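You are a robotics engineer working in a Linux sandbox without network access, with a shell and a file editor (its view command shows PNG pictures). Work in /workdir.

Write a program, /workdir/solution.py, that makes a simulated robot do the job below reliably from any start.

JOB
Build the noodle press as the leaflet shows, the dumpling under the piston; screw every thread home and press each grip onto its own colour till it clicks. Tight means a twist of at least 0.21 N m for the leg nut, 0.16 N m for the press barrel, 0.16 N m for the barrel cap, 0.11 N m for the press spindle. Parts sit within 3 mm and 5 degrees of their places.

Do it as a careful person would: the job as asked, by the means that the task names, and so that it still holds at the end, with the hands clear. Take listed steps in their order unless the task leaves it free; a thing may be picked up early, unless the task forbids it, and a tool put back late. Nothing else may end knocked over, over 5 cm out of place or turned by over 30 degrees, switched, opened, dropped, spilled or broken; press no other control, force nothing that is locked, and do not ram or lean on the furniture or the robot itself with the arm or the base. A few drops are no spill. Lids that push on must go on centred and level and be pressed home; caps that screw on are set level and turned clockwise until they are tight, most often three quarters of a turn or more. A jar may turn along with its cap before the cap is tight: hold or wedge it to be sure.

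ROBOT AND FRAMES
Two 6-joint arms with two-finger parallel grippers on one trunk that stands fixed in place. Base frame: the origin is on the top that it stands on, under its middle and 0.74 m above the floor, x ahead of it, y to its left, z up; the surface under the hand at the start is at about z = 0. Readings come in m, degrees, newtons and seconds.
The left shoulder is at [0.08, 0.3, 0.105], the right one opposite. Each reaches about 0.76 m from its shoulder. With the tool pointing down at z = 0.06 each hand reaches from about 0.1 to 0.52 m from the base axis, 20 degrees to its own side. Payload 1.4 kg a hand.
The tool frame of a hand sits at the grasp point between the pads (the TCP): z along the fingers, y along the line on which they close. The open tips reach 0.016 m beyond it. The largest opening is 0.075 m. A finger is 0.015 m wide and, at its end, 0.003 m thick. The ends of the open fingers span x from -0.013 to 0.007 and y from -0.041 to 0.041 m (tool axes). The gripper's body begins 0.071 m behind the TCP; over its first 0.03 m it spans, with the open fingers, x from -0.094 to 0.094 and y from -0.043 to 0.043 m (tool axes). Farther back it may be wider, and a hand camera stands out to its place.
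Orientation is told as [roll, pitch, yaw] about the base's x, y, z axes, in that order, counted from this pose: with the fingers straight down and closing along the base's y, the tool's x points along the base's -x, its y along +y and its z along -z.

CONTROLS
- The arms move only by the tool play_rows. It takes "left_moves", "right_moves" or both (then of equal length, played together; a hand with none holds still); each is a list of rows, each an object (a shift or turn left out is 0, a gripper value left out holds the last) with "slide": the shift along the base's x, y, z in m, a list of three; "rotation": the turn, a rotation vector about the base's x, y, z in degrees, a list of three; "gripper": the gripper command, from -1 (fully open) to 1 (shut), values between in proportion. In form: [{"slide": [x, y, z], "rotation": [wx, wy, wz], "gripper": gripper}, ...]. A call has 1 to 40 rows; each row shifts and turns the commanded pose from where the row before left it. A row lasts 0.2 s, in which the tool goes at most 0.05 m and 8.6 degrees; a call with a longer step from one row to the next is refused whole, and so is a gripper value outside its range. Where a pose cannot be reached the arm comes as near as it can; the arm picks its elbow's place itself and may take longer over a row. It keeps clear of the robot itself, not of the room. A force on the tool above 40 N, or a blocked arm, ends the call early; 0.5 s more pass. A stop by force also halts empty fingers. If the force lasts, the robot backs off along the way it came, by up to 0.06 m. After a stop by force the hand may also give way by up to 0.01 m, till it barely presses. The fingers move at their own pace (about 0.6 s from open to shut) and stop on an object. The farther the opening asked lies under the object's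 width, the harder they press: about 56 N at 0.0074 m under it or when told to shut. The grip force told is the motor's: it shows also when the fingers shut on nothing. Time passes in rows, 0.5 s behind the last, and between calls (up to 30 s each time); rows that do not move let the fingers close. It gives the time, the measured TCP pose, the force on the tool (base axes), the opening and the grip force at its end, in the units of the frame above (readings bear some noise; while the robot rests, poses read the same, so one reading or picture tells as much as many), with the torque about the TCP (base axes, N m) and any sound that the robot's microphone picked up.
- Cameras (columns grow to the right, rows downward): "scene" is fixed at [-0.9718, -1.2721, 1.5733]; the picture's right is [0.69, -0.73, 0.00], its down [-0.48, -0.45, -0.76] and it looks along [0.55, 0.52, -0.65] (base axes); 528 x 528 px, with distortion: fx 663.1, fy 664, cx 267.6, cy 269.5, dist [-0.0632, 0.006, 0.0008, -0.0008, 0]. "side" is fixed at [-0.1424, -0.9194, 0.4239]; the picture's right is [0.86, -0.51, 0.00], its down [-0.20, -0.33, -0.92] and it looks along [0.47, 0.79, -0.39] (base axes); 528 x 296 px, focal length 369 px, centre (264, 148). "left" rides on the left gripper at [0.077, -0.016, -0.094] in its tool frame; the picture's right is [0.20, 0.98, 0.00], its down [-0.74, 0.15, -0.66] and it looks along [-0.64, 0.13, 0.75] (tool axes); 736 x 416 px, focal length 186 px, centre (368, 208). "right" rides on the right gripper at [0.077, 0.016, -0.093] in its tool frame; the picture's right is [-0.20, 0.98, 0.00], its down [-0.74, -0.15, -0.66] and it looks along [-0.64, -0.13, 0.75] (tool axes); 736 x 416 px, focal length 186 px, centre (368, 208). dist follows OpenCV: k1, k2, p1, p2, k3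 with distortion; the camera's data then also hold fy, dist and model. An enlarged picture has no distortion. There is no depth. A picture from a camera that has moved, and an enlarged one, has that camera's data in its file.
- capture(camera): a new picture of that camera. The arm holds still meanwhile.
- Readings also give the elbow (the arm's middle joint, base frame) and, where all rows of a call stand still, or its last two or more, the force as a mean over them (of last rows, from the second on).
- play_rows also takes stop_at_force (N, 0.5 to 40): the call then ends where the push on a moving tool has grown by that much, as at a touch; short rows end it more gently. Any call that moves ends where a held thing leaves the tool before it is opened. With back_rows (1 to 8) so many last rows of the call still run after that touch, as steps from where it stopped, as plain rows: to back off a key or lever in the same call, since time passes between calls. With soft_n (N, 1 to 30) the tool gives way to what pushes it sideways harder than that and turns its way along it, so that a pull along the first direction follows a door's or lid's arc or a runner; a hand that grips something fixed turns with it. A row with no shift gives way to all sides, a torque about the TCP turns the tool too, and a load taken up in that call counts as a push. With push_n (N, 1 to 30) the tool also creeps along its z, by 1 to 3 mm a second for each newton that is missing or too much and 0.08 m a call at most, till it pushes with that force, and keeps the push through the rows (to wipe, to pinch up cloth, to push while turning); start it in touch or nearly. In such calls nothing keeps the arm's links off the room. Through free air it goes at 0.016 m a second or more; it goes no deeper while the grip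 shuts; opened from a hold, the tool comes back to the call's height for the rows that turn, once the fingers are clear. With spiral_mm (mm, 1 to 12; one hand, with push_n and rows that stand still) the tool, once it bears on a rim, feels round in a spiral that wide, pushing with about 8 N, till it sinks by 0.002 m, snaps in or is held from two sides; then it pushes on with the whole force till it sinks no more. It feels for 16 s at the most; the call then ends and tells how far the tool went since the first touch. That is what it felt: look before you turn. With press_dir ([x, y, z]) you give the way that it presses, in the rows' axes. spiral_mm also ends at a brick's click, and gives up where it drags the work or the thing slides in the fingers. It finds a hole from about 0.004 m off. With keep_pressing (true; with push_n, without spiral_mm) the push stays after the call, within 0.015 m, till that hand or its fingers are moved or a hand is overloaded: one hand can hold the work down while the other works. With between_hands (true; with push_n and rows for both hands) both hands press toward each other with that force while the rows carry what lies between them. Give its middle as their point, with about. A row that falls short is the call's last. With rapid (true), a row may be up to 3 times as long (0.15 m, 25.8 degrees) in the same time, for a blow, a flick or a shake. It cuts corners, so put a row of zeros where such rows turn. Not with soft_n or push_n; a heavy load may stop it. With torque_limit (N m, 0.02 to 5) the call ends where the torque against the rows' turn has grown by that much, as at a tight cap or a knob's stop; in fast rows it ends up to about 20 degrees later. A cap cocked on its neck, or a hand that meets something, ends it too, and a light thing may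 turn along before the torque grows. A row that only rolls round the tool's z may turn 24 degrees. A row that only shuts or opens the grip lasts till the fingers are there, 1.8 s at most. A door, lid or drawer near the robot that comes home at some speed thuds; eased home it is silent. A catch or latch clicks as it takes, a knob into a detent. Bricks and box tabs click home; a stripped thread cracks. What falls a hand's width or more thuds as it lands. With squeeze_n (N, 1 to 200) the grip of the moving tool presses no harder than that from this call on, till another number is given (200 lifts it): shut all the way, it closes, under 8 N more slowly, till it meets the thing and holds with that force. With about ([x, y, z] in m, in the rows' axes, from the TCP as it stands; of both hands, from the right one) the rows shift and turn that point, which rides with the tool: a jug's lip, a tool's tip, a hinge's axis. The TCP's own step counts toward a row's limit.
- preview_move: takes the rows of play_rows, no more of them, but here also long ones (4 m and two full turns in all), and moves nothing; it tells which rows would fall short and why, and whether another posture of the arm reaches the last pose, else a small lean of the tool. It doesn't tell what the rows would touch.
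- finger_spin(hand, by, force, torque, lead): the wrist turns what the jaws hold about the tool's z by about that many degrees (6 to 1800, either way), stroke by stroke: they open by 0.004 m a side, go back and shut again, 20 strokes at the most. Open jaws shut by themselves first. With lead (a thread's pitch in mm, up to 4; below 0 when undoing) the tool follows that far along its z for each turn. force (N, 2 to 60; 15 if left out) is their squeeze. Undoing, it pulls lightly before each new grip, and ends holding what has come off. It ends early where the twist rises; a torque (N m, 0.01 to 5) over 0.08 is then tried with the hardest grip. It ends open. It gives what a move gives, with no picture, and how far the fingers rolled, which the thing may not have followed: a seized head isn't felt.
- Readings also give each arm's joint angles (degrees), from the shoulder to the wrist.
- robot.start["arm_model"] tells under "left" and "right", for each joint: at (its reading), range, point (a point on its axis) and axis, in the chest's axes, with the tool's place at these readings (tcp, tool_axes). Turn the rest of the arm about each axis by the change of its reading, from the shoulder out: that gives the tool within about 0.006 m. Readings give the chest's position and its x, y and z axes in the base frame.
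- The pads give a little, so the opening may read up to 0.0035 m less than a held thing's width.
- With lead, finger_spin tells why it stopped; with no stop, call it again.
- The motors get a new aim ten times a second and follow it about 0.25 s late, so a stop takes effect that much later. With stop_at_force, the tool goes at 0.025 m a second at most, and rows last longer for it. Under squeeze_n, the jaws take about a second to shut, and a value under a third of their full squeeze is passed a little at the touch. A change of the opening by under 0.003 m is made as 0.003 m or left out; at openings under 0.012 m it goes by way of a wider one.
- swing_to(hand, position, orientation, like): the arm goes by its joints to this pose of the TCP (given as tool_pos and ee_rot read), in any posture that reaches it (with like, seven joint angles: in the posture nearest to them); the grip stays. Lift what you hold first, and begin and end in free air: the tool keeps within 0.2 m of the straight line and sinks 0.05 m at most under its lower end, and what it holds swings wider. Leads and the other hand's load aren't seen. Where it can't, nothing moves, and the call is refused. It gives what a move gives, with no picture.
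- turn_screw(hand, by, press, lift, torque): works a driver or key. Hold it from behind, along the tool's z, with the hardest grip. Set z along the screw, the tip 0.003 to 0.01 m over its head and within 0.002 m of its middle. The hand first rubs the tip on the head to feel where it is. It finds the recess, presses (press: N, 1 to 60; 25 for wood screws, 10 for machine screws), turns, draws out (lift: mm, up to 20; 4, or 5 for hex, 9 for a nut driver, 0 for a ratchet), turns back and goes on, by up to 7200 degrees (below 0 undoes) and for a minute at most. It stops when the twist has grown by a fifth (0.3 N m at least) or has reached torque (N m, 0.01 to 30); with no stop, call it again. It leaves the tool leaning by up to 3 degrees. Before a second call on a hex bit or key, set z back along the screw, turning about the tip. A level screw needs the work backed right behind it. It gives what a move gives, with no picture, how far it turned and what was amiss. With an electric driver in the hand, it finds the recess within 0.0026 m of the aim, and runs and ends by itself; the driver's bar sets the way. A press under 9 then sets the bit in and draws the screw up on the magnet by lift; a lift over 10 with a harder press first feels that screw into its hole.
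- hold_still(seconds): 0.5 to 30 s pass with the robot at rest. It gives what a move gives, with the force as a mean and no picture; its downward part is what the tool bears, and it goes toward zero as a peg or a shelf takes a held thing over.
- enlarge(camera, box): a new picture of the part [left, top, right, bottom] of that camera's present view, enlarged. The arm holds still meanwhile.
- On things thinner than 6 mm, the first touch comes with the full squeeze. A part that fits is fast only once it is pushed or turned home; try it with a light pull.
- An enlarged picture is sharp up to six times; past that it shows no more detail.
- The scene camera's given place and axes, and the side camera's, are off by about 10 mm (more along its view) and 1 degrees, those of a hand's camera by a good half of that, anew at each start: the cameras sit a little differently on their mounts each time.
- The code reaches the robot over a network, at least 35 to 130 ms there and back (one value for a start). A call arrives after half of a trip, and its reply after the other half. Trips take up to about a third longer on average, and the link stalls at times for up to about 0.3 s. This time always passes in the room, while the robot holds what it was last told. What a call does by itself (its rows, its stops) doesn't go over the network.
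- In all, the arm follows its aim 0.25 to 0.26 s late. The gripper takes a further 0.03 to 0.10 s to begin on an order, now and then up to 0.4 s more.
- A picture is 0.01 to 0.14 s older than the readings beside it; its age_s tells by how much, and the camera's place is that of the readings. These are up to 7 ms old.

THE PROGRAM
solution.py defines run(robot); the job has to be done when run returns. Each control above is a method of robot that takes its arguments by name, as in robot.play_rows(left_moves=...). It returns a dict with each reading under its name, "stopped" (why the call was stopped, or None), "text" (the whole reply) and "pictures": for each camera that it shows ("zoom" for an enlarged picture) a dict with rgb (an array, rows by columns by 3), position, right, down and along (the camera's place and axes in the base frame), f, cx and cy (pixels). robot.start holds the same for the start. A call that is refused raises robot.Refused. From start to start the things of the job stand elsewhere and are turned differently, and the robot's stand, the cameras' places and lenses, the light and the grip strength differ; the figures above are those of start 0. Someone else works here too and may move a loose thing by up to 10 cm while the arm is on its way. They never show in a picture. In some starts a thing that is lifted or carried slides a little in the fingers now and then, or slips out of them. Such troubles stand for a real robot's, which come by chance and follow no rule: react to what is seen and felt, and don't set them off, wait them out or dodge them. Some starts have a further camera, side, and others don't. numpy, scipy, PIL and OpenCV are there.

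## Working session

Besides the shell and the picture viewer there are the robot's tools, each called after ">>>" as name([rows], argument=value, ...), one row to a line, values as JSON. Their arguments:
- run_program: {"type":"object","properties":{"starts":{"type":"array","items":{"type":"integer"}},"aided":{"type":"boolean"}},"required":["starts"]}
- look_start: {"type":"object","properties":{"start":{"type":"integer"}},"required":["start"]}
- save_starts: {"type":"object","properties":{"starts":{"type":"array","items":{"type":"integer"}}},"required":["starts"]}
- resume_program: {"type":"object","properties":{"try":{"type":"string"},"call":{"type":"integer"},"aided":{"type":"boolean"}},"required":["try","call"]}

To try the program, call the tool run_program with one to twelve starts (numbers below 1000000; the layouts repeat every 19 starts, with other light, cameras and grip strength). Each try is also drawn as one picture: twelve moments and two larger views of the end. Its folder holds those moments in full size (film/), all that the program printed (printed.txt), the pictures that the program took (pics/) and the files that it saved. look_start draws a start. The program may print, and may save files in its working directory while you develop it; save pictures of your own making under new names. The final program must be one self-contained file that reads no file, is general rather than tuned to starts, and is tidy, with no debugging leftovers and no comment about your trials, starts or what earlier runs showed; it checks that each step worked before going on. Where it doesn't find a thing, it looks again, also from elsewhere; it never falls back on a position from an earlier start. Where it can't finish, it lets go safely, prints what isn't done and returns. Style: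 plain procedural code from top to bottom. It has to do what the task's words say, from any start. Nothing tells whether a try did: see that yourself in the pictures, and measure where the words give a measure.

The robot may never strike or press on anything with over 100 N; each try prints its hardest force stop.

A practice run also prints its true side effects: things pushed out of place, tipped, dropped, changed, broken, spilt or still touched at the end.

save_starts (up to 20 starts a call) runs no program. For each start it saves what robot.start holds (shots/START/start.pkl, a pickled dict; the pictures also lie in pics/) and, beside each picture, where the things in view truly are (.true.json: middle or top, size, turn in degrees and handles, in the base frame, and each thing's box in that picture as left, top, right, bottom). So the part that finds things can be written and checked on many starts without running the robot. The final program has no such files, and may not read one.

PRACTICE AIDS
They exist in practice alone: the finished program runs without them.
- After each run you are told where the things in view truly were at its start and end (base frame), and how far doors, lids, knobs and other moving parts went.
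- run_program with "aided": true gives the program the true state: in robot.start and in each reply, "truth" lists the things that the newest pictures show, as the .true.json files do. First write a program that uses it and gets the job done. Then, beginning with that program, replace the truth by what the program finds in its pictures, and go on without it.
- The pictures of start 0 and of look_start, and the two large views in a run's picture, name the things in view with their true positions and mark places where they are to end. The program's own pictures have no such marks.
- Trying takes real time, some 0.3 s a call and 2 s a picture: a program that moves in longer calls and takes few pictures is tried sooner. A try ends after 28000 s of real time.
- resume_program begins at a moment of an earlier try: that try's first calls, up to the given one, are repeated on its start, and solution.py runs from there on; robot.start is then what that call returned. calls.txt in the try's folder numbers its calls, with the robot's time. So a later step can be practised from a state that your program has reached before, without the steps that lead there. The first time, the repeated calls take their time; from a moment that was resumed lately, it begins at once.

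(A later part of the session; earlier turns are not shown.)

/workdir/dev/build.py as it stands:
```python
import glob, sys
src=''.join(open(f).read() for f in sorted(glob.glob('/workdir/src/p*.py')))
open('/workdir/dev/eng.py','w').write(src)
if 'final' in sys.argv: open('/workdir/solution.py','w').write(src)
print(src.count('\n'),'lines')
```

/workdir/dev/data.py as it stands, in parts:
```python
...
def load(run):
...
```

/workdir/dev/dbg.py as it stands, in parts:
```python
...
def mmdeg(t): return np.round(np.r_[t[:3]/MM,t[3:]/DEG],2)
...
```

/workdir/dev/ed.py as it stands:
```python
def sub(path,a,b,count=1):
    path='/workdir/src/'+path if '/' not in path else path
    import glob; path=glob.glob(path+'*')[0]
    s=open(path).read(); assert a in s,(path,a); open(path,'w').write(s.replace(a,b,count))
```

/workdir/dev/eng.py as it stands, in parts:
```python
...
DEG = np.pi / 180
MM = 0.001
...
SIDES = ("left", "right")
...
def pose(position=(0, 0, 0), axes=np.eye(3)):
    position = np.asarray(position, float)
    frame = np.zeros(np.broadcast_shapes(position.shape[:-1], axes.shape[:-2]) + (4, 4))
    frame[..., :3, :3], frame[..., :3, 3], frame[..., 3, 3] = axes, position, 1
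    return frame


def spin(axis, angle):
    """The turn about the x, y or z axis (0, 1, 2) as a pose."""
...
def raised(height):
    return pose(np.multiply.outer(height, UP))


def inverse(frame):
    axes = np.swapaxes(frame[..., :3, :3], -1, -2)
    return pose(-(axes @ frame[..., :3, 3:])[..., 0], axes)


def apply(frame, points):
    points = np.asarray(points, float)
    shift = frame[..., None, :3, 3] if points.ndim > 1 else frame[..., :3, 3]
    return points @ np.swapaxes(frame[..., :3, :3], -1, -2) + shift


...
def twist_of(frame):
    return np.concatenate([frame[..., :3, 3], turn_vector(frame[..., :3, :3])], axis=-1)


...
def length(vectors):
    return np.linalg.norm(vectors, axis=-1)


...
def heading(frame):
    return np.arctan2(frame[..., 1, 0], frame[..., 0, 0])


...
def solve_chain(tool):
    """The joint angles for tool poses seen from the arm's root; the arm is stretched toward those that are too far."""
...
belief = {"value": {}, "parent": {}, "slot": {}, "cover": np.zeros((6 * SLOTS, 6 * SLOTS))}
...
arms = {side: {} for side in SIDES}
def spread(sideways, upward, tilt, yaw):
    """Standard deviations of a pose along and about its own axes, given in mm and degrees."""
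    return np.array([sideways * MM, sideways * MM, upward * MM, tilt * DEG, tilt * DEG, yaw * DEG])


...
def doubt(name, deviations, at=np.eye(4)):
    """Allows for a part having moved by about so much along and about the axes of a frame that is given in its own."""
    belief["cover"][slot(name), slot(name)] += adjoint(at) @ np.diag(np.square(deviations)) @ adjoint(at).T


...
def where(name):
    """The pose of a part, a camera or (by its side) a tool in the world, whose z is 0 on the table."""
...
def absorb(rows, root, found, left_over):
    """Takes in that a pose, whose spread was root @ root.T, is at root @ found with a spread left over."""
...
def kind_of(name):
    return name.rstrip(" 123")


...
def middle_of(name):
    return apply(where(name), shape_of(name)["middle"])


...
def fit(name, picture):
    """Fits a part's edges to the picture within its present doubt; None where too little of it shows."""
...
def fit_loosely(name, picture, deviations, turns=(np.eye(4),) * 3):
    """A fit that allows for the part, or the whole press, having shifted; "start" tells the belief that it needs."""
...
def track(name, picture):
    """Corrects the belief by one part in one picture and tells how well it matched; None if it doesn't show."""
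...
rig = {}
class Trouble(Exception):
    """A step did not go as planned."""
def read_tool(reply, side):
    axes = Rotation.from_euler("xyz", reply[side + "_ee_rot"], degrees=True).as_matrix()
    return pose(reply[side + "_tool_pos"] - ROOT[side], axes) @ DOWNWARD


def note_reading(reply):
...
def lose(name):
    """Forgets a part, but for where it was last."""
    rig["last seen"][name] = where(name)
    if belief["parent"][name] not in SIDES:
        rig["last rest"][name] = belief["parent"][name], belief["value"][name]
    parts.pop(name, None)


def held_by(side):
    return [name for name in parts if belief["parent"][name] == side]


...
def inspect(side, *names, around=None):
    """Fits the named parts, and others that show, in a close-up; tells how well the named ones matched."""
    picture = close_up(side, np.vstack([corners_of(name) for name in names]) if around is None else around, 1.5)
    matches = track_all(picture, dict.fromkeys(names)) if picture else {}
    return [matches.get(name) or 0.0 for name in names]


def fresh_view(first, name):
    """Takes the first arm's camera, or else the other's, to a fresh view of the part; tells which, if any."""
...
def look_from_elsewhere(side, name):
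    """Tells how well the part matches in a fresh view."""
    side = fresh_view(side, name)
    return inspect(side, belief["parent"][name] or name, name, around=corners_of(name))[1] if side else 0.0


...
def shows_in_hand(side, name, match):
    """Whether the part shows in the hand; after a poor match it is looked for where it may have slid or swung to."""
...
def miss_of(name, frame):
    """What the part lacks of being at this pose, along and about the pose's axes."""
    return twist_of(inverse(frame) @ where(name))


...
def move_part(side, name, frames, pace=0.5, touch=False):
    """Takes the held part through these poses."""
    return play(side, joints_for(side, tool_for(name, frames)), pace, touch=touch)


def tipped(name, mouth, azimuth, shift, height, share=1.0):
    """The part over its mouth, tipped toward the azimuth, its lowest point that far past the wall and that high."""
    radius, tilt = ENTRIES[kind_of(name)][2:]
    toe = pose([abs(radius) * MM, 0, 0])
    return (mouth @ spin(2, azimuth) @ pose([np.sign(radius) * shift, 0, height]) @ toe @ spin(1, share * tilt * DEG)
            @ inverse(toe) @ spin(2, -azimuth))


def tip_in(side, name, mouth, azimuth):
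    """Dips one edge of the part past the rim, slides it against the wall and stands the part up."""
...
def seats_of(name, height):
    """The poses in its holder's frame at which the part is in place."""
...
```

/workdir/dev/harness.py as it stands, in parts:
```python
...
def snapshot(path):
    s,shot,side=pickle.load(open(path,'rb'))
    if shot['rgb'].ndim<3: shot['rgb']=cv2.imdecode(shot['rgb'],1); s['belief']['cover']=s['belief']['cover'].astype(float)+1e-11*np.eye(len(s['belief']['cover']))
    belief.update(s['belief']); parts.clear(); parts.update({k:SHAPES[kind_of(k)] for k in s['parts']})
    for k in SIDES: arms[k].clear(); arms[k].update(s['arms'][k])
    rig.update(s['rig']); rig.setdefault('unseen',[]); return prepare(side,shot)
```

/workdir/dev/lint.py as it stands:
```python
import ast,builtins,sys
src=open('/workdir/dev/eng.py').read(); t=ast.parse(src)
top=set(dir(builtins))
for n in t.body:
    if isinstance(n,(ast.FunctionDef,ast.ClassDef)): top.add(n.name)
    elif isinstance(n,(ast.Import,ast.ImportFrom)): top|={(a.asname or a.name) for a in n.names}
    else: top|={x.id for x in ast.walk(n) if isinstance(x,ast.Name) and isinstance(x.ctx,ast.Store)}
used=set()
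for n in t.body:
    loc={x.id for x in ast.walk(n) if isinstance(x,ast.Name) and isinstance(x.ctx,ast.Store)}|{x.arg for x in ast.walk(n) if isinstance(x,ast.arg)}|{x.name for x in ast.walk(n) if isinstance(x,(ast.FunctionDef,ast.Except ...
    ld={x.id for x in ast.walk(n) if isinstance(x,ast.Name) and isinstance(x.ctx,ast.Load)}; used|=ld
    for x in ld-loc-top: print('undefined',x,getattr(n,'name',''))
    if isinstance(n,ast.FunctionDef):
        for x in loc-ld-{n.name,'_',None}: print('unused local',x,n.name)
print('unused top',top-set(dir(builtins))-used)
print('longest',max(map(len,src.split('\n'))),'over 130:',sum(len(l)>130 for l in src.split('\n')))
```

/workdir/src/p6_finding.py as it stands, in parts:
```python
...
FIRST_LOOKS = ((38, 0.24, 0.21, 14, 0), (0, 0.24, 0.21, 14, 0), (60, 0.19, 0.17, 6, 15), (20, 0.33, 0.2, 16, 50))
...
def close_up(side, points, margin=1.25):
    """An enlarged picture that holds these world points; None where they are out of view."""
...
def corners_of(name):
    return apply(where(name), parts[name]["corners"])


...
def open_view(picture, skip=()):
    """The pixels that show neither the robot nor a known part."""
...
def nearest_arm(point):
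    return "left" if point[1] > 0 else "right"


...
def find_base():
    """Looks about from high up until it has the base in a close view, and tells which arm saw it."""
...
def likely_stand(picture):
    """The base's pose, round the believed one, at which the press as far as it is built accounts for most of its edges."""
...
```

```bash
cd /workdir && n=$(grep -n "take leg 3" runs/106_start146/trace.txt | head -1 | cut -d: -f1); sed -n "$n,\$p" runs/106_start146/trace.txt | cut -c1-170 | head -42
```

```text
[195 t247] take leg 3 left cost 2.12 placing 0.96 tilt 30 [ 0.451 -0.045  0.007]
   [215 t268] fit [-1.7  1.4 33.8 -0.5 -0. ] [-1.5  1.6 33.9 -0.4 -0.6] F[4 0 0] T-0.05 g13.3 [([0.48, 0.167], -118.0, 1, 0.047)]
   [221 t277] fit [ 4.6 -0.2 21.5  0.4 -1.1] [ 5.1 -0.1 22.   0.4 -1.3] F[-4  1  2] T-0.01 g13.3 [([0.483, 0.162], -118.0, 1, 0.036)]
   [223 t279] fit [ 6.1  0.4 30.8  0.6 -1.4] [ 6.1 -0.1 29.6  0.9 -1.1] F[ 1 -1 -3] T0.00 g13.3 [([0.484, 0.162], -118.0, 1, 0.043)]
   [229 t288] fit [ 3.1  1.  21.4 -0.2 -0.7] [ 4.6  2.3 21.8 -0.2 -0.7] F[-4  3  1] T-0.03 g13.3 [([0.483, 0.166], -119.0, 1, 0.036)]
   [231 t290] fit [ 4.5  1.8 30.9 -0.2 -0.7] [ 4.4  1.8 30.3 -0.1 -0.7] F[ 0  0 -4] T-0.01 g13.3 [([0.483, 0.166], -119.0, 1, 0.044)]
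   [237 t298] fit [ 1.  -2.5 21.1 -0.  -0.6] [ 2.2 -2.9 21.4 -0.1 -0.7] F[ 1 -1  7] T0.01 g13.3 [([0.479, 0.163], -120.0, 1, 0.036)]
   [239 t300] fit [ 0.2 -3.4 28.8 -0.2 -0.3] [-0.1 -3.4 28.4 -0.1 -0.3] F[ 0  0 -3] T0.01 g13.3 [([0.477, 0.163], -120.0, 1, 0.042)]
   [245 t308] fit [ 4.   2.5 21.   0.1 -0.8] [ 4.6  3.4 21.4 -0.  -0.8] F[2 0 5] T0.01 g13.3 [([0.483, 0.167], -118.0, 1, 0.036)]
   [247 t309] fit [ 5.3  3.2 31.2 -0.3 -0.8] [ 5.3  3.  30.9 -0.2 -0.8] F[-2  1 -3] T0.02 g13.3 [([0.484, 0.166], -118.0, 1, 0.045)]
   [253 t318] fit [ 0.8 -1.7 20.8  0.3 -0.7] [ 1.4 -1.3 21.2  0.3 -0.7] F[-5  1  0] T0.03 g13.3 [([0.478, 0.164], -118.0, 1, 0.036)]
   [254 t320] lowered [ 1.4 -1.1 20.5  0.5 -1. ] F[-1  1 10] T-0.05 g13.3 [([0.478, 0.164], -118.0, 1, 0.036)]
   [255 t320] fit [ 1.4 -1.1 20.5  0.5 -1. ] [ 1.5 -1.2 20.9  0.4 -1. ] F[-1  1 10] T-0.05 g13.3 [([0.478, 0.164], -118.0, 1, 0.036)]
   [257 t322] fit [ 1.5 -1.6 30.8  0.4 -1.4] [ 1.3 -1.5 30.2  0.5 -1.4] F[ 0  0 -3] T-0.03 g13.3 [([0.478, 0.164], -118.0, 1, 0.044)]
   [263 t330] SLID leg 3 0.90 [ 4.4  1.2  1.9  0.6 -5.5  3. ]
   [263 t330] fit [ 4.   2.1 20.6 -0.  -0.9] [ 9.   3.7 23.4  0.3 -6.5] F[-5  2  0] T-0.03 g13.3 [([0.483, 0.167], -120.0, 1, 0.036)]
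   [265 t332] fit [ 8.5  3.7 29.2  0.2 -6.5] [ 8.   3.6 28.4  0.1 -5.9] F[ 0  1 -4] T0.02 g13.3 [([0.482, 0.167], -120.0, 1, 0.04)]
   [271 t341] fit [ 2.7 -1.6 21.7  0.4 -1. ] [ 3.2 -1.9 22.5  0.2 -0.1] F[2 0 8] T0.03 g13.3 [([0.479, 0.162], -122.0, 4, 0.036)]
   [273 t343] fit [ 2.2 -1.6 31.2  0.2  0.3] [ 1.7 -2.  31.1  0.2  0.2] F[-4  1 -2] T0.00 g13.3 [([0.478, 0.163], -122.0, 4, 0.044)]
   [279 t351] fit [ 2.4  2.4 22.2 -0.1 -0.8] [ 3.1  3.4 22.6 -0.3 -0.7] F[2 0 6] T-0.04 g13.3 [([0.482, 0.167], -122.0, 3, 0.036)]
   [281 t352] fit [ 2.2  3.2 30.4 -0.2 -0.5] [ 1.9  2.8 29.8 -0.2 -0.4] F[-1  0 -3] T0.01 g13.3 [([0.48, 0.167], -122.0, 4, 0.043)]
   [282 t354] NOT ENTERED [ 1.7  2.4 55.3 -0.2 -0.4] F[-4  1 -3] T0.05 g13.3
leg 3: it did not go in
[283 t354] set down leg 3
   [288 t365] lowered [1.1 0.9 0.8 0.2 0.4] F[ 0 -2  7] T0.00 g13.3 [([0.149, 0.538], -2.0, 2, 0.0)]
   [294 t373] looked from elsewhere base 0.75 [([0.41, 0.203], 2.0, 0, 0.0)]
[294 t373] press at [0.403 0.205] 2 [([0.41, 0.203, 0.018], 2.0, 0, [0.0, 0.036])]
[294 t373] take leg 3 left cost 1.77 placing 0.95 tilt 15 [ 0.14   0.541 -0.   ]
   [315 t398] fit [ 0.7  0.1 33.1 -0.4  0. ] [ 0.8  0.8 32.9 -0.5  0. ] F[ 2 -1  0] T-0.02 g13.3 [([0.48, 0.166], -118.0, 2, 0.047)]
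   [321 t406] fit [ 3.6  0.4 21.   0.5 -1.1] [ 4.1  0.7 21.4  0.6 -1.2] F[-4  1 -2] T0.06 g13.3 [([0.482, 0.164], -119.0, 0, 0.036)]
   [323 t408] fit [ 4.8  1.4 31.8  0.8 -1.4] [ 4.6  0.9 31.6  0.7 -1.4] F[-4  2 -3] T0.01 g13.3 [([0.482, 0.164], -119.0, 0, 0.046)]
   [329 t416] fit [ 2.   1.7 20.9 -0.1 -1. ] [ 2.2  2.5 21.5 -0.1 -1.1] F[-4  2  1] T-0.04 g13.3 [([0.482, 0.167], -119.0, 1, 0.036)]
   [331 t418] fit [ 3.5  2.7 31.  -0.1 -1.2] [ 3.2  2.7 30.8 -0.1 -1.1] F[-5  2 -2] T0.01 g13.3 [([0.483, 0.167], -119.0, 1, 0.045)]
   [337 t426] fit [ 3.6 -0.5 20.9  0.5 -1.2] [ 4.2 -0.1 21.5  0.6 -1.3] F[-5  2  0] T0.00 g13.3 [([0.482, 0.163], -118.0, 0, 0.036)]
   [339 t428] fit [ 6.1  1.1 31.9  0.8 -1.6] [ 5.3 -0.  31.8  0.7 -1.6] F[-4  1 -3] T0.01 g13.3 [([0.483, 0.163], -118.0, 0, 0.046)]
   [345 t436] fit [ 2.2  0.5 20.8 -0.1 -0.8] [ 2.8  2.2 21.8 -0.1 -1. ] F[-4  3  3] T-0.03 g13.3 [([0.483, 0.166], -118.0, 1, 0.036)]
   [347 t437] fit [ 4.   1.8 30.5 -0.2 -1.2] [ 3.5  2.  30.  -0.2 -1.1] F[-5  2 -2] T0.02 g13.3 [([0.483, 0.166], -118.0, 1, 0.044)]
   [353 t445] fit [ 2.5 -1.8 21.4  0.5 -0.8] [ 2.9 -1.7 21.8  0.6 -0.7] F[-6  1  1] T0.08 g13.3 [([0.481, 0.162], -119.0, 0, 0.036)]
   [355 t447] fit [ 2.9 -1.8 29.1  0.6 -0.7] [ 2.6 -1.9 28.6  0.6 -0.7] F[ 1  0 -1] T0.03 g13.3 [([0.481, 0.162], -119.0, 0, 0.042)]
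   [361 t455] fit [ 1.2  1.3 21.9 -0.  -0.7] [ 1.4  1.9 22.1 -0.  -0.7] F[-4  1  0] T-0.05 g13.3 [([0.482, 0.166], -115.0, 1, 0.036)]
   [363 t457] fit [-0.6  1.6 30.3 -0.1 -0.5] [-0.8  1.1 29.9 -0.  -0.4] F[-2  1 -3] T0.01 g13.3 [([0.48, 0.166], -115.0, 1, 0.043)]
   [369 t465] fit [ 4.1  1.3 21.6  0.5 -1.2] [ 4.3  1.2 22.   0.5 -1.2] F[-3  1  1] T0.02 g13.3 [([0.483, 0.164], -120.0, 0, 0.036)]
```

```bash
cd /workdir && cat > /tmp/leg.py <<'E'
from harness import *
log=pickle.load(open('/workdir/runs/106_start146/log.pkl','rb')); L={n:(c,k,d) for n,c,k,d in log}
for n0 in (215,223,231,239,315,323,331,339,347):
    pic=snapshot('/workdir/runs/106_start146/s%04d.pkl'%n0)
    seats=seats_of('leg 3',14); o=inverse(where('base')@seats)@where('leg 3'); seat=seats[np.argmin(length(o[:,:3,3])+.01*abs(heading(o)))]
    mouth=where('base')@seat@raised(22*MM)
    print(n0, 'joints',(arms['left']['joints']/DEG).round(0))
    for n in range(n0+1,n0+6):
        note_reading(L[n][2]); m=miss_of('leg 3',mouth)
        if n==n0+1:
            az=min(np.arange(45,405,90)*DEG,key=lambda a:length(twist_of(inverse(tipped('leg 3',mouth,a,0,0))@where('leg 3'))[3:]))
        tg={1:(-3.5,7),2:(-3.5,2.5),3:(-3.5,-2.2),4:(5,-2.2)}.get(n-n0)
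        toe=apply(inverse(mouth@spin(2,az))@where('leg 3')@spin(2,az),np.array([9.9*MM,0,0]))/MM
        print('   ',n,'az %.0f'%(az/DEG),tg,'toe',toe.round(1),'rot',(m[3:]/DEG).round(1),'F',np.round(L[n][2]['left_wrist_force']))
E
PYTHONPATH=dev:$PYTHONPATH python /tmp/leg.py
```

```text
215 joints [-17.  17.   1. -50.  -4.  -9.]
    216 az 225 (-3.5, 7) toe [ 9.6 -0.4  6.2] rot [ 10.5 -10.5  -0.4] F [ 4. -1. -0.]
    217 az 225 (-3.5, 2.5) toe [5.8 1.5 3.7] rot [ 10.6 -11.   -0. ] F [-2. -1.  0.]
    218 az 225 (-3.5, -2.2) toe [ 6.3  0.6 -2. ] rot [ 10.6 -10.5  -0.1] F [-1.  0. -0.]
    219 az 225 (5, -2.2) toe [10.4  0.3 -0.6] rot [ 10.8 -11.    0.4] F [ 3. -1. -1.]
    220 az 225 None toe [ 6.8  3.4 -0.7] rot [ 0.4 -1.1 -0.1] F [-4.  1.  2.]
223 joints [-18.  18.   1. -52.  -3.  -8.]
    224 az 135 (-3.5, 7) toe [ 7.9 -0.5  6.3] rot [-10.1 -10.2   0.5] F [ 4. -1. -1.]
    225 az 135 (-3.5, 2.5) toe [ 7.4 -0.4  1.7] rot [-10.5 -10.8  -0.3] F [ 4. -0. -0.]
    226 az 135 (-3.5, -2.2) toe [ 6.4 -1.   0.6] rot [-10.6 -11.   -0.1] F [ 0. -0.  1.]
    227 az 135 (5, -2.2) toe [11.4  0.6 -0.6] rot [-10.9 -11.1  -0.4] F [ 3. -1. -1.]
    228 az 135 None toe [ 8.5 -2.9 -0.7] rot [-0.2 -0.7 -0.1] F [-4.  3.  1.]
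231 joints [-17.  18.   1. -51.  -5.  -9.]
    232 az 315 (-3.5, 7) toe [ 9.3 -2.7 10. ] rot [10.3  9.9 -2.1] F [-4.  2. -3.]
    233 az 315 (-3.5, 2.5) toe [ 7.1 -0.3  2.8] rot [10.8 10.3 -1.7] F [-0. -1.  0.]
    234 az 315 (-3.5, -2.2) toe [ 6.7 -0.6 -0.7] rot [10.7 10.4 -1.6] F [ 3. -3. -1.]
    235 az 315 (5, -2.2) toe [13.4 -1.3 -0.8] rot [10.7 10.3 -1.4] F [-4.  2. -3.]
    236 az 315 None toe [12.3 -1.4 -0.8] rot [-0.  -0.6 -1.8] F [ 1. -1.  7.]
239 joints [-17.  17.   2. -50.  -5. -10.]
    240 az 45 (-3.5, 7) toe [7.3 2.1 8.1] rot [-10.   10.3   0.6] F [-5.  0. -3.]
    241 az 45 (-3.5, 2.5) toe [6.8 0.6 2.9] rot [-10.5  10.8   0.5] F [-2.  1.  0.]
    242 az 45 (-3.5, -2.2) toe [ 7.7 -1.   0.6] rot [-10.6  10.4   0.4] F [-0. -0.  0.]
    243 az 45 (5, -2.2) toe [15.2 -0.5 -1.5] rot [-10.7  10.4   0.4] F [-5.  0. -2.]
    244 az 45 None toe [14.5 -0.9 -0.8] rot [ 0.1 -0.8  0.6] F [2. 0. 5.]
315 joints [-19.  34. -27. -23.  -1.  -9.]
    316 az 225 (-3.5, 7) toe [6.8 0.1 5.4] rot [ 10.2 -10.2  -0.2] F [ 4. -2. -0.]
    317 az 225 (-3.5, 2.5) toe [ 6.5 -0.1  2.5] rot [ 10.5 -10.7   0.2] F [ 3. -1. -1.]
    318 az 225 (-3.5, -2.2) toe [ 6.8 -0.4 -1.8] rot [ 10.7 -10.6   0. ] F [ 1.  1. -0.]
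    319 az 225 (5, -2.2) toe [ 9.1  1.6 -1.4] rot [ 11.  -11.5  -0. ] F [ 4. -1.  0.]
    320 az 225 None toe [ 7.1  2.2 -1.2] rot [ 0.5 -1.1 -0.4] F [-4.  1. -2.]
323 joints [-19.  33. -24. -26.  -0.  -9.]
    324 az 135 (-3.5, 7) toe [ 7.7 -2.4  6.6] rot [ -9.8 -10.7  -0.5] F [ 5. -1. -1.]
    325 az 135 (-3.5, 2.5) toe [ 6.3 -1.7  4.8] rot [-10.5 -10.7  -0.6] F [ 0. -1.  0.]
    326 az 135 (-3.5, -2.2) toe [ 6.4 -0.1 -1.9] rot [-10.7 -10.6  -0.6] F [ 0. -1. -0.]
    327 az 135 (5, -2.2) toe [ 8.9 -1.3 -2. ] rot [-11.3 -11.6  -1.3] F [ 1. -3. -2.]
    328 az 135 None toe [ 9.7 -2.7 -1.3] rot [-0.1 -1.  -0.5] F [-4.  2.  1.]
331 joints [-18.  33. -25. -25.  -1.  -9.]
    332 az 225 (-3.5, 7) toe [9.9 0.2 4.8] rot [  9.8 -10.5   0. ] F [ 4. -3.  1.]
    333 az 225 (-3.5, 2.5) toe [6.6 0.9 4.1] rot [ 10.7 -10.5   0.1] F [-3.  2. -2.]
    334 az 225 (-3.5, -2.2) toe [ 6.7  1.  -1. ] rot [ 10.5 -10.7   0. ] F [ 2. -1.  0.]
    335 az 225 (5, -2.2) toe [ 9.8  1.3 -0.5] rot [ 11.  -11.3   0.7] F [ 5. -1.  0.]
    336 az 225 None toe [ 7.7  2.9 -1.3] rot [ 0.5 -1.2  0.1] F [-5.  2.  0.]
339 joints [-19.  33. -25. -26.  -0.  -8.]
    340 az 135 (-3.5, 7) toe [ 8.1 -1.8  5.7] rot [ -9.9 -10.6  -0.4] F [ 5. -1. -0.]
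    341 az 135 (-3.5, 2.5) toe [ 6.  -2.1  4.2] rot [-10.3 -10.7  -0.5] F [-1.  0.  2.]
    342 az 135 (-3.5, -2.2) toe [ 5.8 -1.5 -1.5] rot [-10.4 -10.7  -0.5] F [ 1.  0. -0.]
    343 az 135 (5, -2.2) toe [ 8.9 -0.6 -2.8] rot [-11.5 -11.4  -0.6] F [ 3. -2. -0.]
    344 az 135 None toe [ 8.7 -1.9 -1.3] rot [-0.1 -0.8 -0. ] F [-4.  3.  3.]
347 joints [-19.  34. -26. -25.  -1.  -9.]
    348 az 225 (-3.5, 7) toe [10.9  1.1  5.1] rot [  9.6 -10.4  -0.1] F [ 5. -1. -1.]
    349 az 225 (-3.5, 2.5) toe [ 7.4 -0.8  3.8] rot [ 10.5 -10.5  -0.6] F [-1.  1. -2.]
    350 az 225 (-3.5, -2.2) toe [ 6.6 -1.2 -1.7] rot [ 10.8 -10.7  -0.5] F [ 2. -1.  1.]
    351 az 225 (5, -2.2) toe [ 9.4  1.  -1.2] rot [ 11.3 -11.7  -0.5] F [ 5. -2. -0.]
    352 az 225 None toe [ 9.4  2.9 -0.7] rot [ 0.5 -0.8 -0.8] F [-6.  1.  1.]
```

```bash
cd /workdir && cat > dev/fric.py <<'E'
from harness import *
import glob
for d in sorted(glob.glob('/workdir/runs/10[26]_*'))[:16]:
    log=pickle.load(open(d+'/log.pkl','rb'))
    for side in SIDES:
        prev=None; sign=np.zeros(6); X=[[] for _ in range(6)]
        for n,c,k,r in log:
            if 'left_tool_pos' not in r: continue
            T=read_tool(r,side); q=solve_chain(T)
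            if c=='play_rows' and side+'_moves' in k and prev is not None:
                C=prev[0].copy(); qs=[prev[1]]
                for row in k[side+'_moves']:
                    C[:3,3]+=row.get('slide',[0,0,0]); C[:3,:3]=Rotation.from_rotvec(np.array(row.get('rotation',[0,0,0]))*DEG).as_matrix()@C[:3,:3]
                qc=solve_chain(C); dc=qc-prev[1]; dr=q-prev[1]
                new=np.where(abs(dr)>.4*DEG,np.sign(dr),np.where(abs(dc)<1e-4,sign,0))
                if not r['stopped'] and length(dr)<25*DEG and r[side+'_finger_force']<2:
                    for j in range(6):
                        if sign[j]*new[j]<0: X[j].append((dc[j]-dr[j])*new[j]/2/DEG)
                sign=new*(not r['stopped'])
            prev=T,q
        print(d[-12:],side[0],' '.join('%.2f(%d)'%(np.median(x),len(x)) if len(x)>2 else '   -   ' for x in X))
E
PYTHONPATH=dev:$PYTHONPATH python dev/fric.py
```

```text
s/102_start1 l 0.06(24) 0.10(28) 0.09(47) 0.55(55) 0.37(23) 0.61(23)
s/102_start1 r    -       -    0.19(7) 0.42(5)    -       -   
/102_start12 l 0.03(5)    -    0.13(3) 0.44(5)    -       -   
/102_start12 r 0.03(27) 0.05(12) 0.03(56) 0.41(51) 0.32(23) 0.46(20)
/102_start13 l 0.03(17) 0.17(22) 0.04(62) 0.44(70) 0.48(24) 0.41(55)
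/102_start13 r    -       -       -    0.39(5)    -       -   
/102_start14 l 0.04(17) 0.09(32) 0.11(60) 0.39(71) 0.43(20) 0.42(39)
/102_start14 r    -       -    0.10(5) 0.28(7)    -    0.46(4)
/102_start16 l    -       -       -    0.05(4)    -       -   
/102_start16 r 0.06(18) 0.06(20) 0.06(52) 0.41(58) 0.48(19) 0.50(28)
/102_start18 l 0.07(6) 0.21(5) 0.13(6) 0.60(6) 0.47(8) 0.44(4)
/102_start18 r -0.03(25) 0.04(20) 0.03(41) 0.44(50) 0.58(27) 0.60(25)
s/102_start2 l -0.02(5) 0.07(10) 0.03(17) 0.36(21) 0.29(5) 0.59(7)
s/102_start2 r 0.08(23) -0.02(13) 0.05(36) 0.40(50) 0.50(26) 0.43(35)
s/102_start9 l    -       -       -       -       -       -   
s/102_start9 r 0.04(20) 0.11(22) 0.08(46) 0.48(48) 0.46(25) 0.45(34)
106_start134 l 0.07(14) 0.14(14) 0.07(25) 0.45(23) 0.27(15) 0.57(16)
106_start134 r    -       -       -       -       -       -   
106_start135 l 0.07(6) 0.05(13) -0.03(32) 0.38(52) 0.44(12) 0.62(27)
106_start135 r -0.01(6) 0.10(16) 0.12(14) 0.38(31) 0.39(11) 0.45(27)
106_start141 l 0.04(14) 0.10(23) 0.06(21) 0.43(31) 0.36(14) 0.56(19)
106_start141 r 0.03(36) 0.09(15) 0.05(46) 0.42(58) 0.55(30) 0.41(41)
106_start142 l    -       -       -       -       -       -   
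106_start142 r 0.07(24) 0.10(29) 0.10(44) 0.46(58) 0.67(18) 0.46(46)
106_start144 l    -       -       -       -       -       -   
106_start144 r -0.03(7) 0.09(12) 0.05(40) 0.36(40) 0.38(16) 0.68(20)
106_start145 l 0.05(4)    -    0.14(6) 0.56(6) 0.63(4)    -   
106_start145 r 0.03(22) 0.11(22) 0.07(38) 0.42(56) 0.40(23) 0.55(24)
106_start146 l 0.04(45) 0.16(41) 0.10(84) 0.44(92) 0.46(56) 0.44(71)
106_start146 r    -       -       -       -       -       -   
106_start147 l 0.07(19) 0.13(24) 0.01(58) 0.39(72) 0.53(27) 0.40(49)
106_start147 r    -       -    0.32(3) 0.27(3)    -       -   
```

```bash
cd /workdir && PYTHONPATH=dev:$PYTHONPATH python - <<'E'
from ed import sub
sub('p8','''def tip_in(side, name, mouth, azimuth):''','''def tip_in(side, name, mouth, azimuth, firmness):''')
sub('p8','''min(2.2, abs(radius) * tilt * DEG) * MM
''','''min(2.2, abs(radius) * tilt * DEG) * MM * np.sqrt(firmness)
''')
sub('p8','''tipped(name, mouth, azimuth, 5 * MM, -dip), 0.08, touch=True)
    upright = [tipped(name, mouth, azimuth, 4.5 * MM, -dip - (1 - share) * 2 * MM, share) for share in (0.5, 0)]
    move_part(side, name, np.array([*upright, mouth @ raised(-5 * MM)]), 0.3, touch=True)''','''tipped(name, mouth, azimuth, firmness * 5 * MM, -dip), 0.08, touch=True)
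    upright = [tipped(name, mouth, azimuth, firmness * 4.5 * MM, -dip - (1 - share) * 2 * MM, share) for share in (0.5, 0)]
    move_part(side, name, np.array([*upright, mouth @ raised(-5 * MM)]), 0.3 / firmness, touch=True)''')
sub('p8','''            tip_in(side, name, mouth, ways[attempt // (1 + by_turns) % min(len(ways), 4)])''','''            firmness = 1 + 0.25 * (attempt % 3 + (attempt > 2)) * (kind_of(name) == "leg")
            tip_in(side, name, mouth, ways[attempt // (1 + by_turns) % min(len(ways), 4)], firmness)''')
sub('p8','''        lose("base")
        raise Trouble("the base is no longer where it was")''','''        raise Trouble("the base is no longer where it was")''')
sub('p6','''np.arange(-0.07, 0.07, 0.003), belief''','''np.arange(-0.11, 0.11, 0.0035), belief''')
sub('p6','''    return max(guesses, key=lambda guess: guess[0])

''','''    return max(guesses, key=lambda guess: guess[0])[1]


def spot_press(side):
    """Looks for the press at and round its believed place, and tells how well its base matches."""
    picture = close_up(side, corners_of("base"), 1.8)
    here = picture and fit_loosely("base", picture, spread(2, 0, 0, 1.5))
    if not here or here["extent"] < 400:
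        return 0.0
    moved = fit_loosely("base", picture, spread(4, 0, 0, 4), [likely_stand(picture) @ inverse(where("base"))] * 3)
    if moved and moved["extent"] > 400 and moved["match"] > max(here["match"] + 0.12, 0.62):
        belief["value"]["base"], belief["cover"] = moved["start"]
        absorb(*moved["update"])
        doubt("base", spread(2, 0, 0, 1.5))
    return inspect(side, "base")[0]

''')
sub('p6','''    view = open_view(picture, rig["done"]).astype(np.uint8)''','''    view = open_view(picture).astype(np.uint8)''')
sub('p6','''                rough = pose(rough[:3, 3]) @ spin(2, heading(rig["last seen"].get("base", rough)))
''','')
sub('p6','''    rig["floor"] = 0.1
    for view in FIRST_LOOKS:''','''    for view in FIRST_LOOKS:''')
sub('pa','''    for slack in (1.5, 8, 20) if "base" in parts else ():
        doubt("base", spread(slack, 0, 0, 0.7 * slack))
        if look_from_elsewhere(nearest_arm(middle_of("base")), "base") > 0.65:
            return
    lose("base")
    find_base()
''','''    for slack in (1.5, 4, 8):
        doubt("base", spread(slack, 0, 0, 0.7 * slack))
        side = fresh_view(nearest_arm(middle_of("base")), "base")
        if side and spot_press(side) > 0.65:
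            return
''')
sub('pa','''    for side in SIDES:
        for name in held_by(side):
            shows_in_hand(''','''    for side in SIDES:
        if arms[side].get("calibrated"):
            spot_press(side)
        for name in held_by(side):
            shows_in_hand(''')
E
python dev/build.py; grep -n "rough = pose\|rough @ spin" dev/src_bak_102/p6_finding.py dev/src_bak_104/p6_finding.py src/p6_finding.py
cat > dev/presstest.py <<'E'
import sys,glob,time
from harness import *
rng=np.random.default_rng(int(sys.argv[2]))
files=sorted(glob.glob('/workdir/runs/10[25]_*/s*.pkl')); rng.shuffle(files)
n=0
for f in files:
    s,shot,side=pickle.load(open(f,'rb'))
    if shot['f']>420 or 'base' not in s['parts'] or not s['rig']['done']: continue
    out=[]
    for mode in (0,1,2):
        pic=snapshot(f); eng.close_up=lambda *a: pic; eng.inspect=lambda side,name: [track(name,pic) or 0]
        r=fit('base',pic)
        if not r or r['extent']<400: break
        true=belief['value']['base']; a=rng.uniform(0,6.3); d=rng.uniform(.01,.06)*(mode==1); y=rng.uniform(-45,45)*(mode>0)
        belief['value']['base']=true@pose([d*np.cos(a),d*np.sin(a),0])@spin(2,y*DEG)
        m=eng.spot_press(side); e=mmdeg(twist_of(inverse(true)@where('base')))
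        out.append('(%.0f,%.0f)->%.2f %.0f,%.0f'%(d/MM,y,m,length(e[:2]),e[5]))
    if not out: continue
    print(f[-22:],'f%.0f'%pic['f'],len(rig['done']),out,flush=True)
    n+=1
    if n>=int(sys.argv[1]): break
E
(PYTHONPATH=dev:$PYTHONPATH timeout 300 python dev/presstest.py 25 1 > /tmp/p1.txt &  PYTHONPATH=dev:$PYTHONPATH timeout 300 python dev/presstest.py 25 2 > /tmp/p2.txt; wait); cat /tmp/p1.txt /tmp/p2.txt
```

```text
2890 lines
dev/src_bak_102/p6_finding.py:323:                rough = pose(rough[:3, 3]) @ spin(2, heading(rig["last seen"].get("base", rough)))
dev/src_bak_102/p6_finding.py:324:                if adopt([try_part("base", rough @ spin(2, yaw * DEG), picture) for yaw in range(-54, 60, 12)]):
dev/src_bak_104/p6_finding.py:323:                rough = pose(rough[:3, 3]) @ spin(2, heading(rig["last seen"].get("base", rough)))
dev/src_bak_104/p6_finding.py:324:                if adopt([try_part("base", rough @ spin(2, yaw * DEG), picture) for yaw in range(-54, 60, 12)]):
src/p6_finding.py:324:                if adopt([try_part("base", rough @ spin(2, yaw * DEG), picture) for yaw in range(-54, 60, 12)]):
105_start124/s0619.pkl f345 9 ['(0,0)->0.86 0,0', '(39,-10)->0.86 0,0', '(0,14)->0.00 0,14']
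/102_start12/s0296.pkl f264 4 ['(0,-0)->0.94 0,-0', '(42,41)->0.94 0,-0', '(0,-11)->0.94 0,-0']
105_start121/s0261.pkl f390 3 ['(0,0)->0.88 0,-0', '(43,26)->0.88 0,-0', '(0,-4)->0.90 0,-0']
s/102_start2/s1237.pkl f186 15 ['(0,0)->0.86 0,-0', '(11,-6)->0.87 0,-1', '(0,1)->0.82 0,1']
105_start118/s0309.pkl f363 4 ['(0,0)->0.86 0,0', '(41,2)->0.86 0,-0', '(0,28)->0.86 0,-0']
105_start119/s1078.pkl f186 14 ['(0,0)->0.87 0,-0', '(36,9)->0.86 0,-0', '(0,34)->0.87 0,-0']
105_start118/s0197.pkl f379 2 ['(0,-0)->0.94 0,-0', '(26,-0)->0.94 0,-0', '(0,-0)->0.95 0,-0']
105_start124/s0259.pkl f247 4 ['(0,0)->0.76 0,-0', '(58,34)->0.00 58,34', '(0,13)->0.00 0,13']
105_start131/s0825.pkl f186 9 ['(0,0)->0.89 2,32', '(47,25)->0.89 2,32', '(0,38)->0.70 2,38']
105_start119/s0571.pkl f339 9 ['(0,0)->0.90 0,0', '(12,40)->0.00 12,40', '(0,0)->0.90 0,0']
105_start124/s0844.pkl f186 13 ['(0,-0)->0.87 0,-0', '(16,-44)->0.84 0,-1', '(0,1)->0.91 0,1']
105_start121/s0160.pkl f339 1 ['(0,-0)->0.93 0,-0', '(31,-23)->0.07 31,-23', '(0,-30)->0.95 0,-0']
/102_start16/s0892.pkl f378 13 ['(0,-0)->0.84 0,-0', '(31,14)->0.84 0,-0', '(0,-19)->0.83 0,-0']
105_start117/s1292.pkl f352 15 ['(0,-0)->0.76 0,0', '(58,-33)->0.76 0,0', '(0,28)->0.76 0,0']
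s/102_start9/s1029.pkl f366 13 ['(0,-0)->0.93 0,-0', '(60,-7)->0.94 0,-0', '(0,2)->0.79 0,2']
105_start114/s0739.pkl f367 10 ['(0,0)->0.88 0,0', '(15,-2)->0.85 0,0', '(0,16)->0.00 0,16']
105_start118/s0266.pkl f349 3 ['(0,-0)->0.87 0,0', '(24,-28)->0.88 0,0', '(0,-41)->0.88 0,0']
s/102_start9/s0244.pkl f358 3 ['(0,-0)->0.82 0,0', '(50,29)->0.10 50,29', '(0,-6)->0.81 0,0']
/102_start16/s0964.pkl f186 14 ['(0,-0)->0.73 0,-0', '(24,39)->0.79 2,-0', '(0,-11)->0.61 0,-11']
/102_start12/s0671.pkl f333 9 ['(0,-0)->0.86 0,0', '(35,12)->0.87 0,0', '(0,36)->0.87 0,0']
105_start121/s1169.pkl f346 9 ['(0,-0)->0.83 0,-0', '(47,-27)->0.83 0,-0', '(0,-15)->0.82 0,-0']
s/102_start1/s0664.pkl f316 9 ['(0,-0)->0.91 0,-0', '(46,-31)->0.05 46,-31', '(0,14)->0.00 0,14']
/102_start13/s1144.pkl f349 13 ['(0,0)->0.91 0,-0', '(16,-36)->0.91 0,-0', '(0,32)->0.91 0,-0']
105_start119/s0734.pkl f331 9 ['(0,0)->0.89 0,0', '(54,31)->0.00 54,31', '(0,11)->0.89 0,0']
105_start124/s0622.pkl f347 9 ['(0,0)->0.87 0,0', '(21,20)->0.00 21,20', '(0,34)->0.00 0,34']
105_start118/s0256.pkl f352 3 ['(0,-0)->0.92 0,0', '(13,19)->0.92 0,0', '(0,-23)->0.93 0,0']
105_start119/s0351.pkl f186 6 ['(0,-0)->0.78 0,-0', '(14,9)->0.81 0,-0', '(0,30)->0.80 0,-0']
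105_start120/s1145.pkl f402 13 ['(0,0)->0.93 0,0', '(18,-15)->0.93 0,0', '(0,5)->0.65 0,5']
s/102_start2/s1213.pkl f186 15 ['(0,0)->0.94 0,-0', '(54,-42)->0.00 54,-42', '(0,27)->0.93 1,17']
105_start117/s0740.pkl f376 9 ['(0,0)->0.91 0,0', '(55,-31)->0.04 55,-31', '(0,-1)->0.62 0,-1']
105_start117/s0737.pkl f383 9 ['(0,-0)->0.90 0,0', '(34,-35)->0.90 0,0', '(0,-13)->0.90 0,0']
s/102_start9/s0984.pkl f420 13 ['(0,-0)->0.90 0,-0', '(23,18)->0.91 0,-0', '(0,5)->0.91 0,-0']
105_start131/s0643.pkl f317 9 ['(0,-0)->0.77 0,0', '(48,33)->0.12 48,33', '(0,-1)->0.63 0,-1']
105_start121/s1162.pkl f336 9 ['(0,-0)->0.92 0,-0', '(42,8)->0.06 42,8', '(0,33)->0.00 0,33']
105_start121/s1169.pkl f346 9 ['(0,0)->0.83 0,-0', '(45,28)->0.83 0,-0', '(0,-5)->0.61 0,-5']
105_start117/s1136.pkl f403 13 ['(0,0)->0.84 0,-0', '(16,-8)->0.67 0,-6', '(0,-36)->0.85 0,-0']
s/102_start1/s0198.pkl f298 2 ['(0,-0)->0.97 0,-0', '(56,-12)->0.05 56,-12', '(0,11)->0.97 0,-0']
105_start124/s0690.pkl f344 9 ['(0,0)->0.91 0,0', '(44,24)->0.00 44,24', '(0,-22)->0.91 0,0']
105_start117/s1292.pkl f352 15 ['(0,0)->0.76 0,0', '(11,42)->0.76 0,0', '(0,-34)->0.76 0,0']
105_start117/s0183.pkl f186 1 ['(0,-0)->0.91 0,0', '(20,-12)->0.91 0,0', '(0,-19)->0.89 0,0']
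105_start117/s0766.pkl f186 9 ['(0,0)->0.86 0,-0', '(53,30)->0.86 0,-0', '(0,36)->0.86 0,-0']
```

```bash
cd /workdir && python dev/build.py final && python dev/lint.py; awk 'length>130' solution.py | head; sed -n 1,30p solution.py; cp solution.py dev/sol_107.py; cp -r src dev/src_bak_107; df -h /workdir | tail -1
```

```text
2890 lines
unused top {'run'}
longest 130 over 130: 0
"""Builds the noodle press of the leaflet with two arms and their hand cameras.

One Kalman filter holds the arms' calibration and the pose of every part. It is fed by
fitting the parts' edges in the hand cameras' pictures. Lengths are in m, angles in radians.
"""

import re

import cv2
import numpy as np
from scipy.spatial import ConvexHull
from scipy.spatial.transform import Rotation

DEG = np.pi / 180
MM = 0.001
UP = np.array([0.0, 0.0, 1.0])
SIDES = ("left", "right")
OTHER = {"left": "right", "right": "left"}
chance = np.random.default_rng(1)


# ---------------------------------------------------------------- poses

def turn(vector):
    return Rotation.from_rotvec(vector).as_matrix()


def turn_vector(axes):
    return Rotation.from_matrix(axes).as_rotvec()

/dev/vda        252G  7.7G   74G  10% /
```

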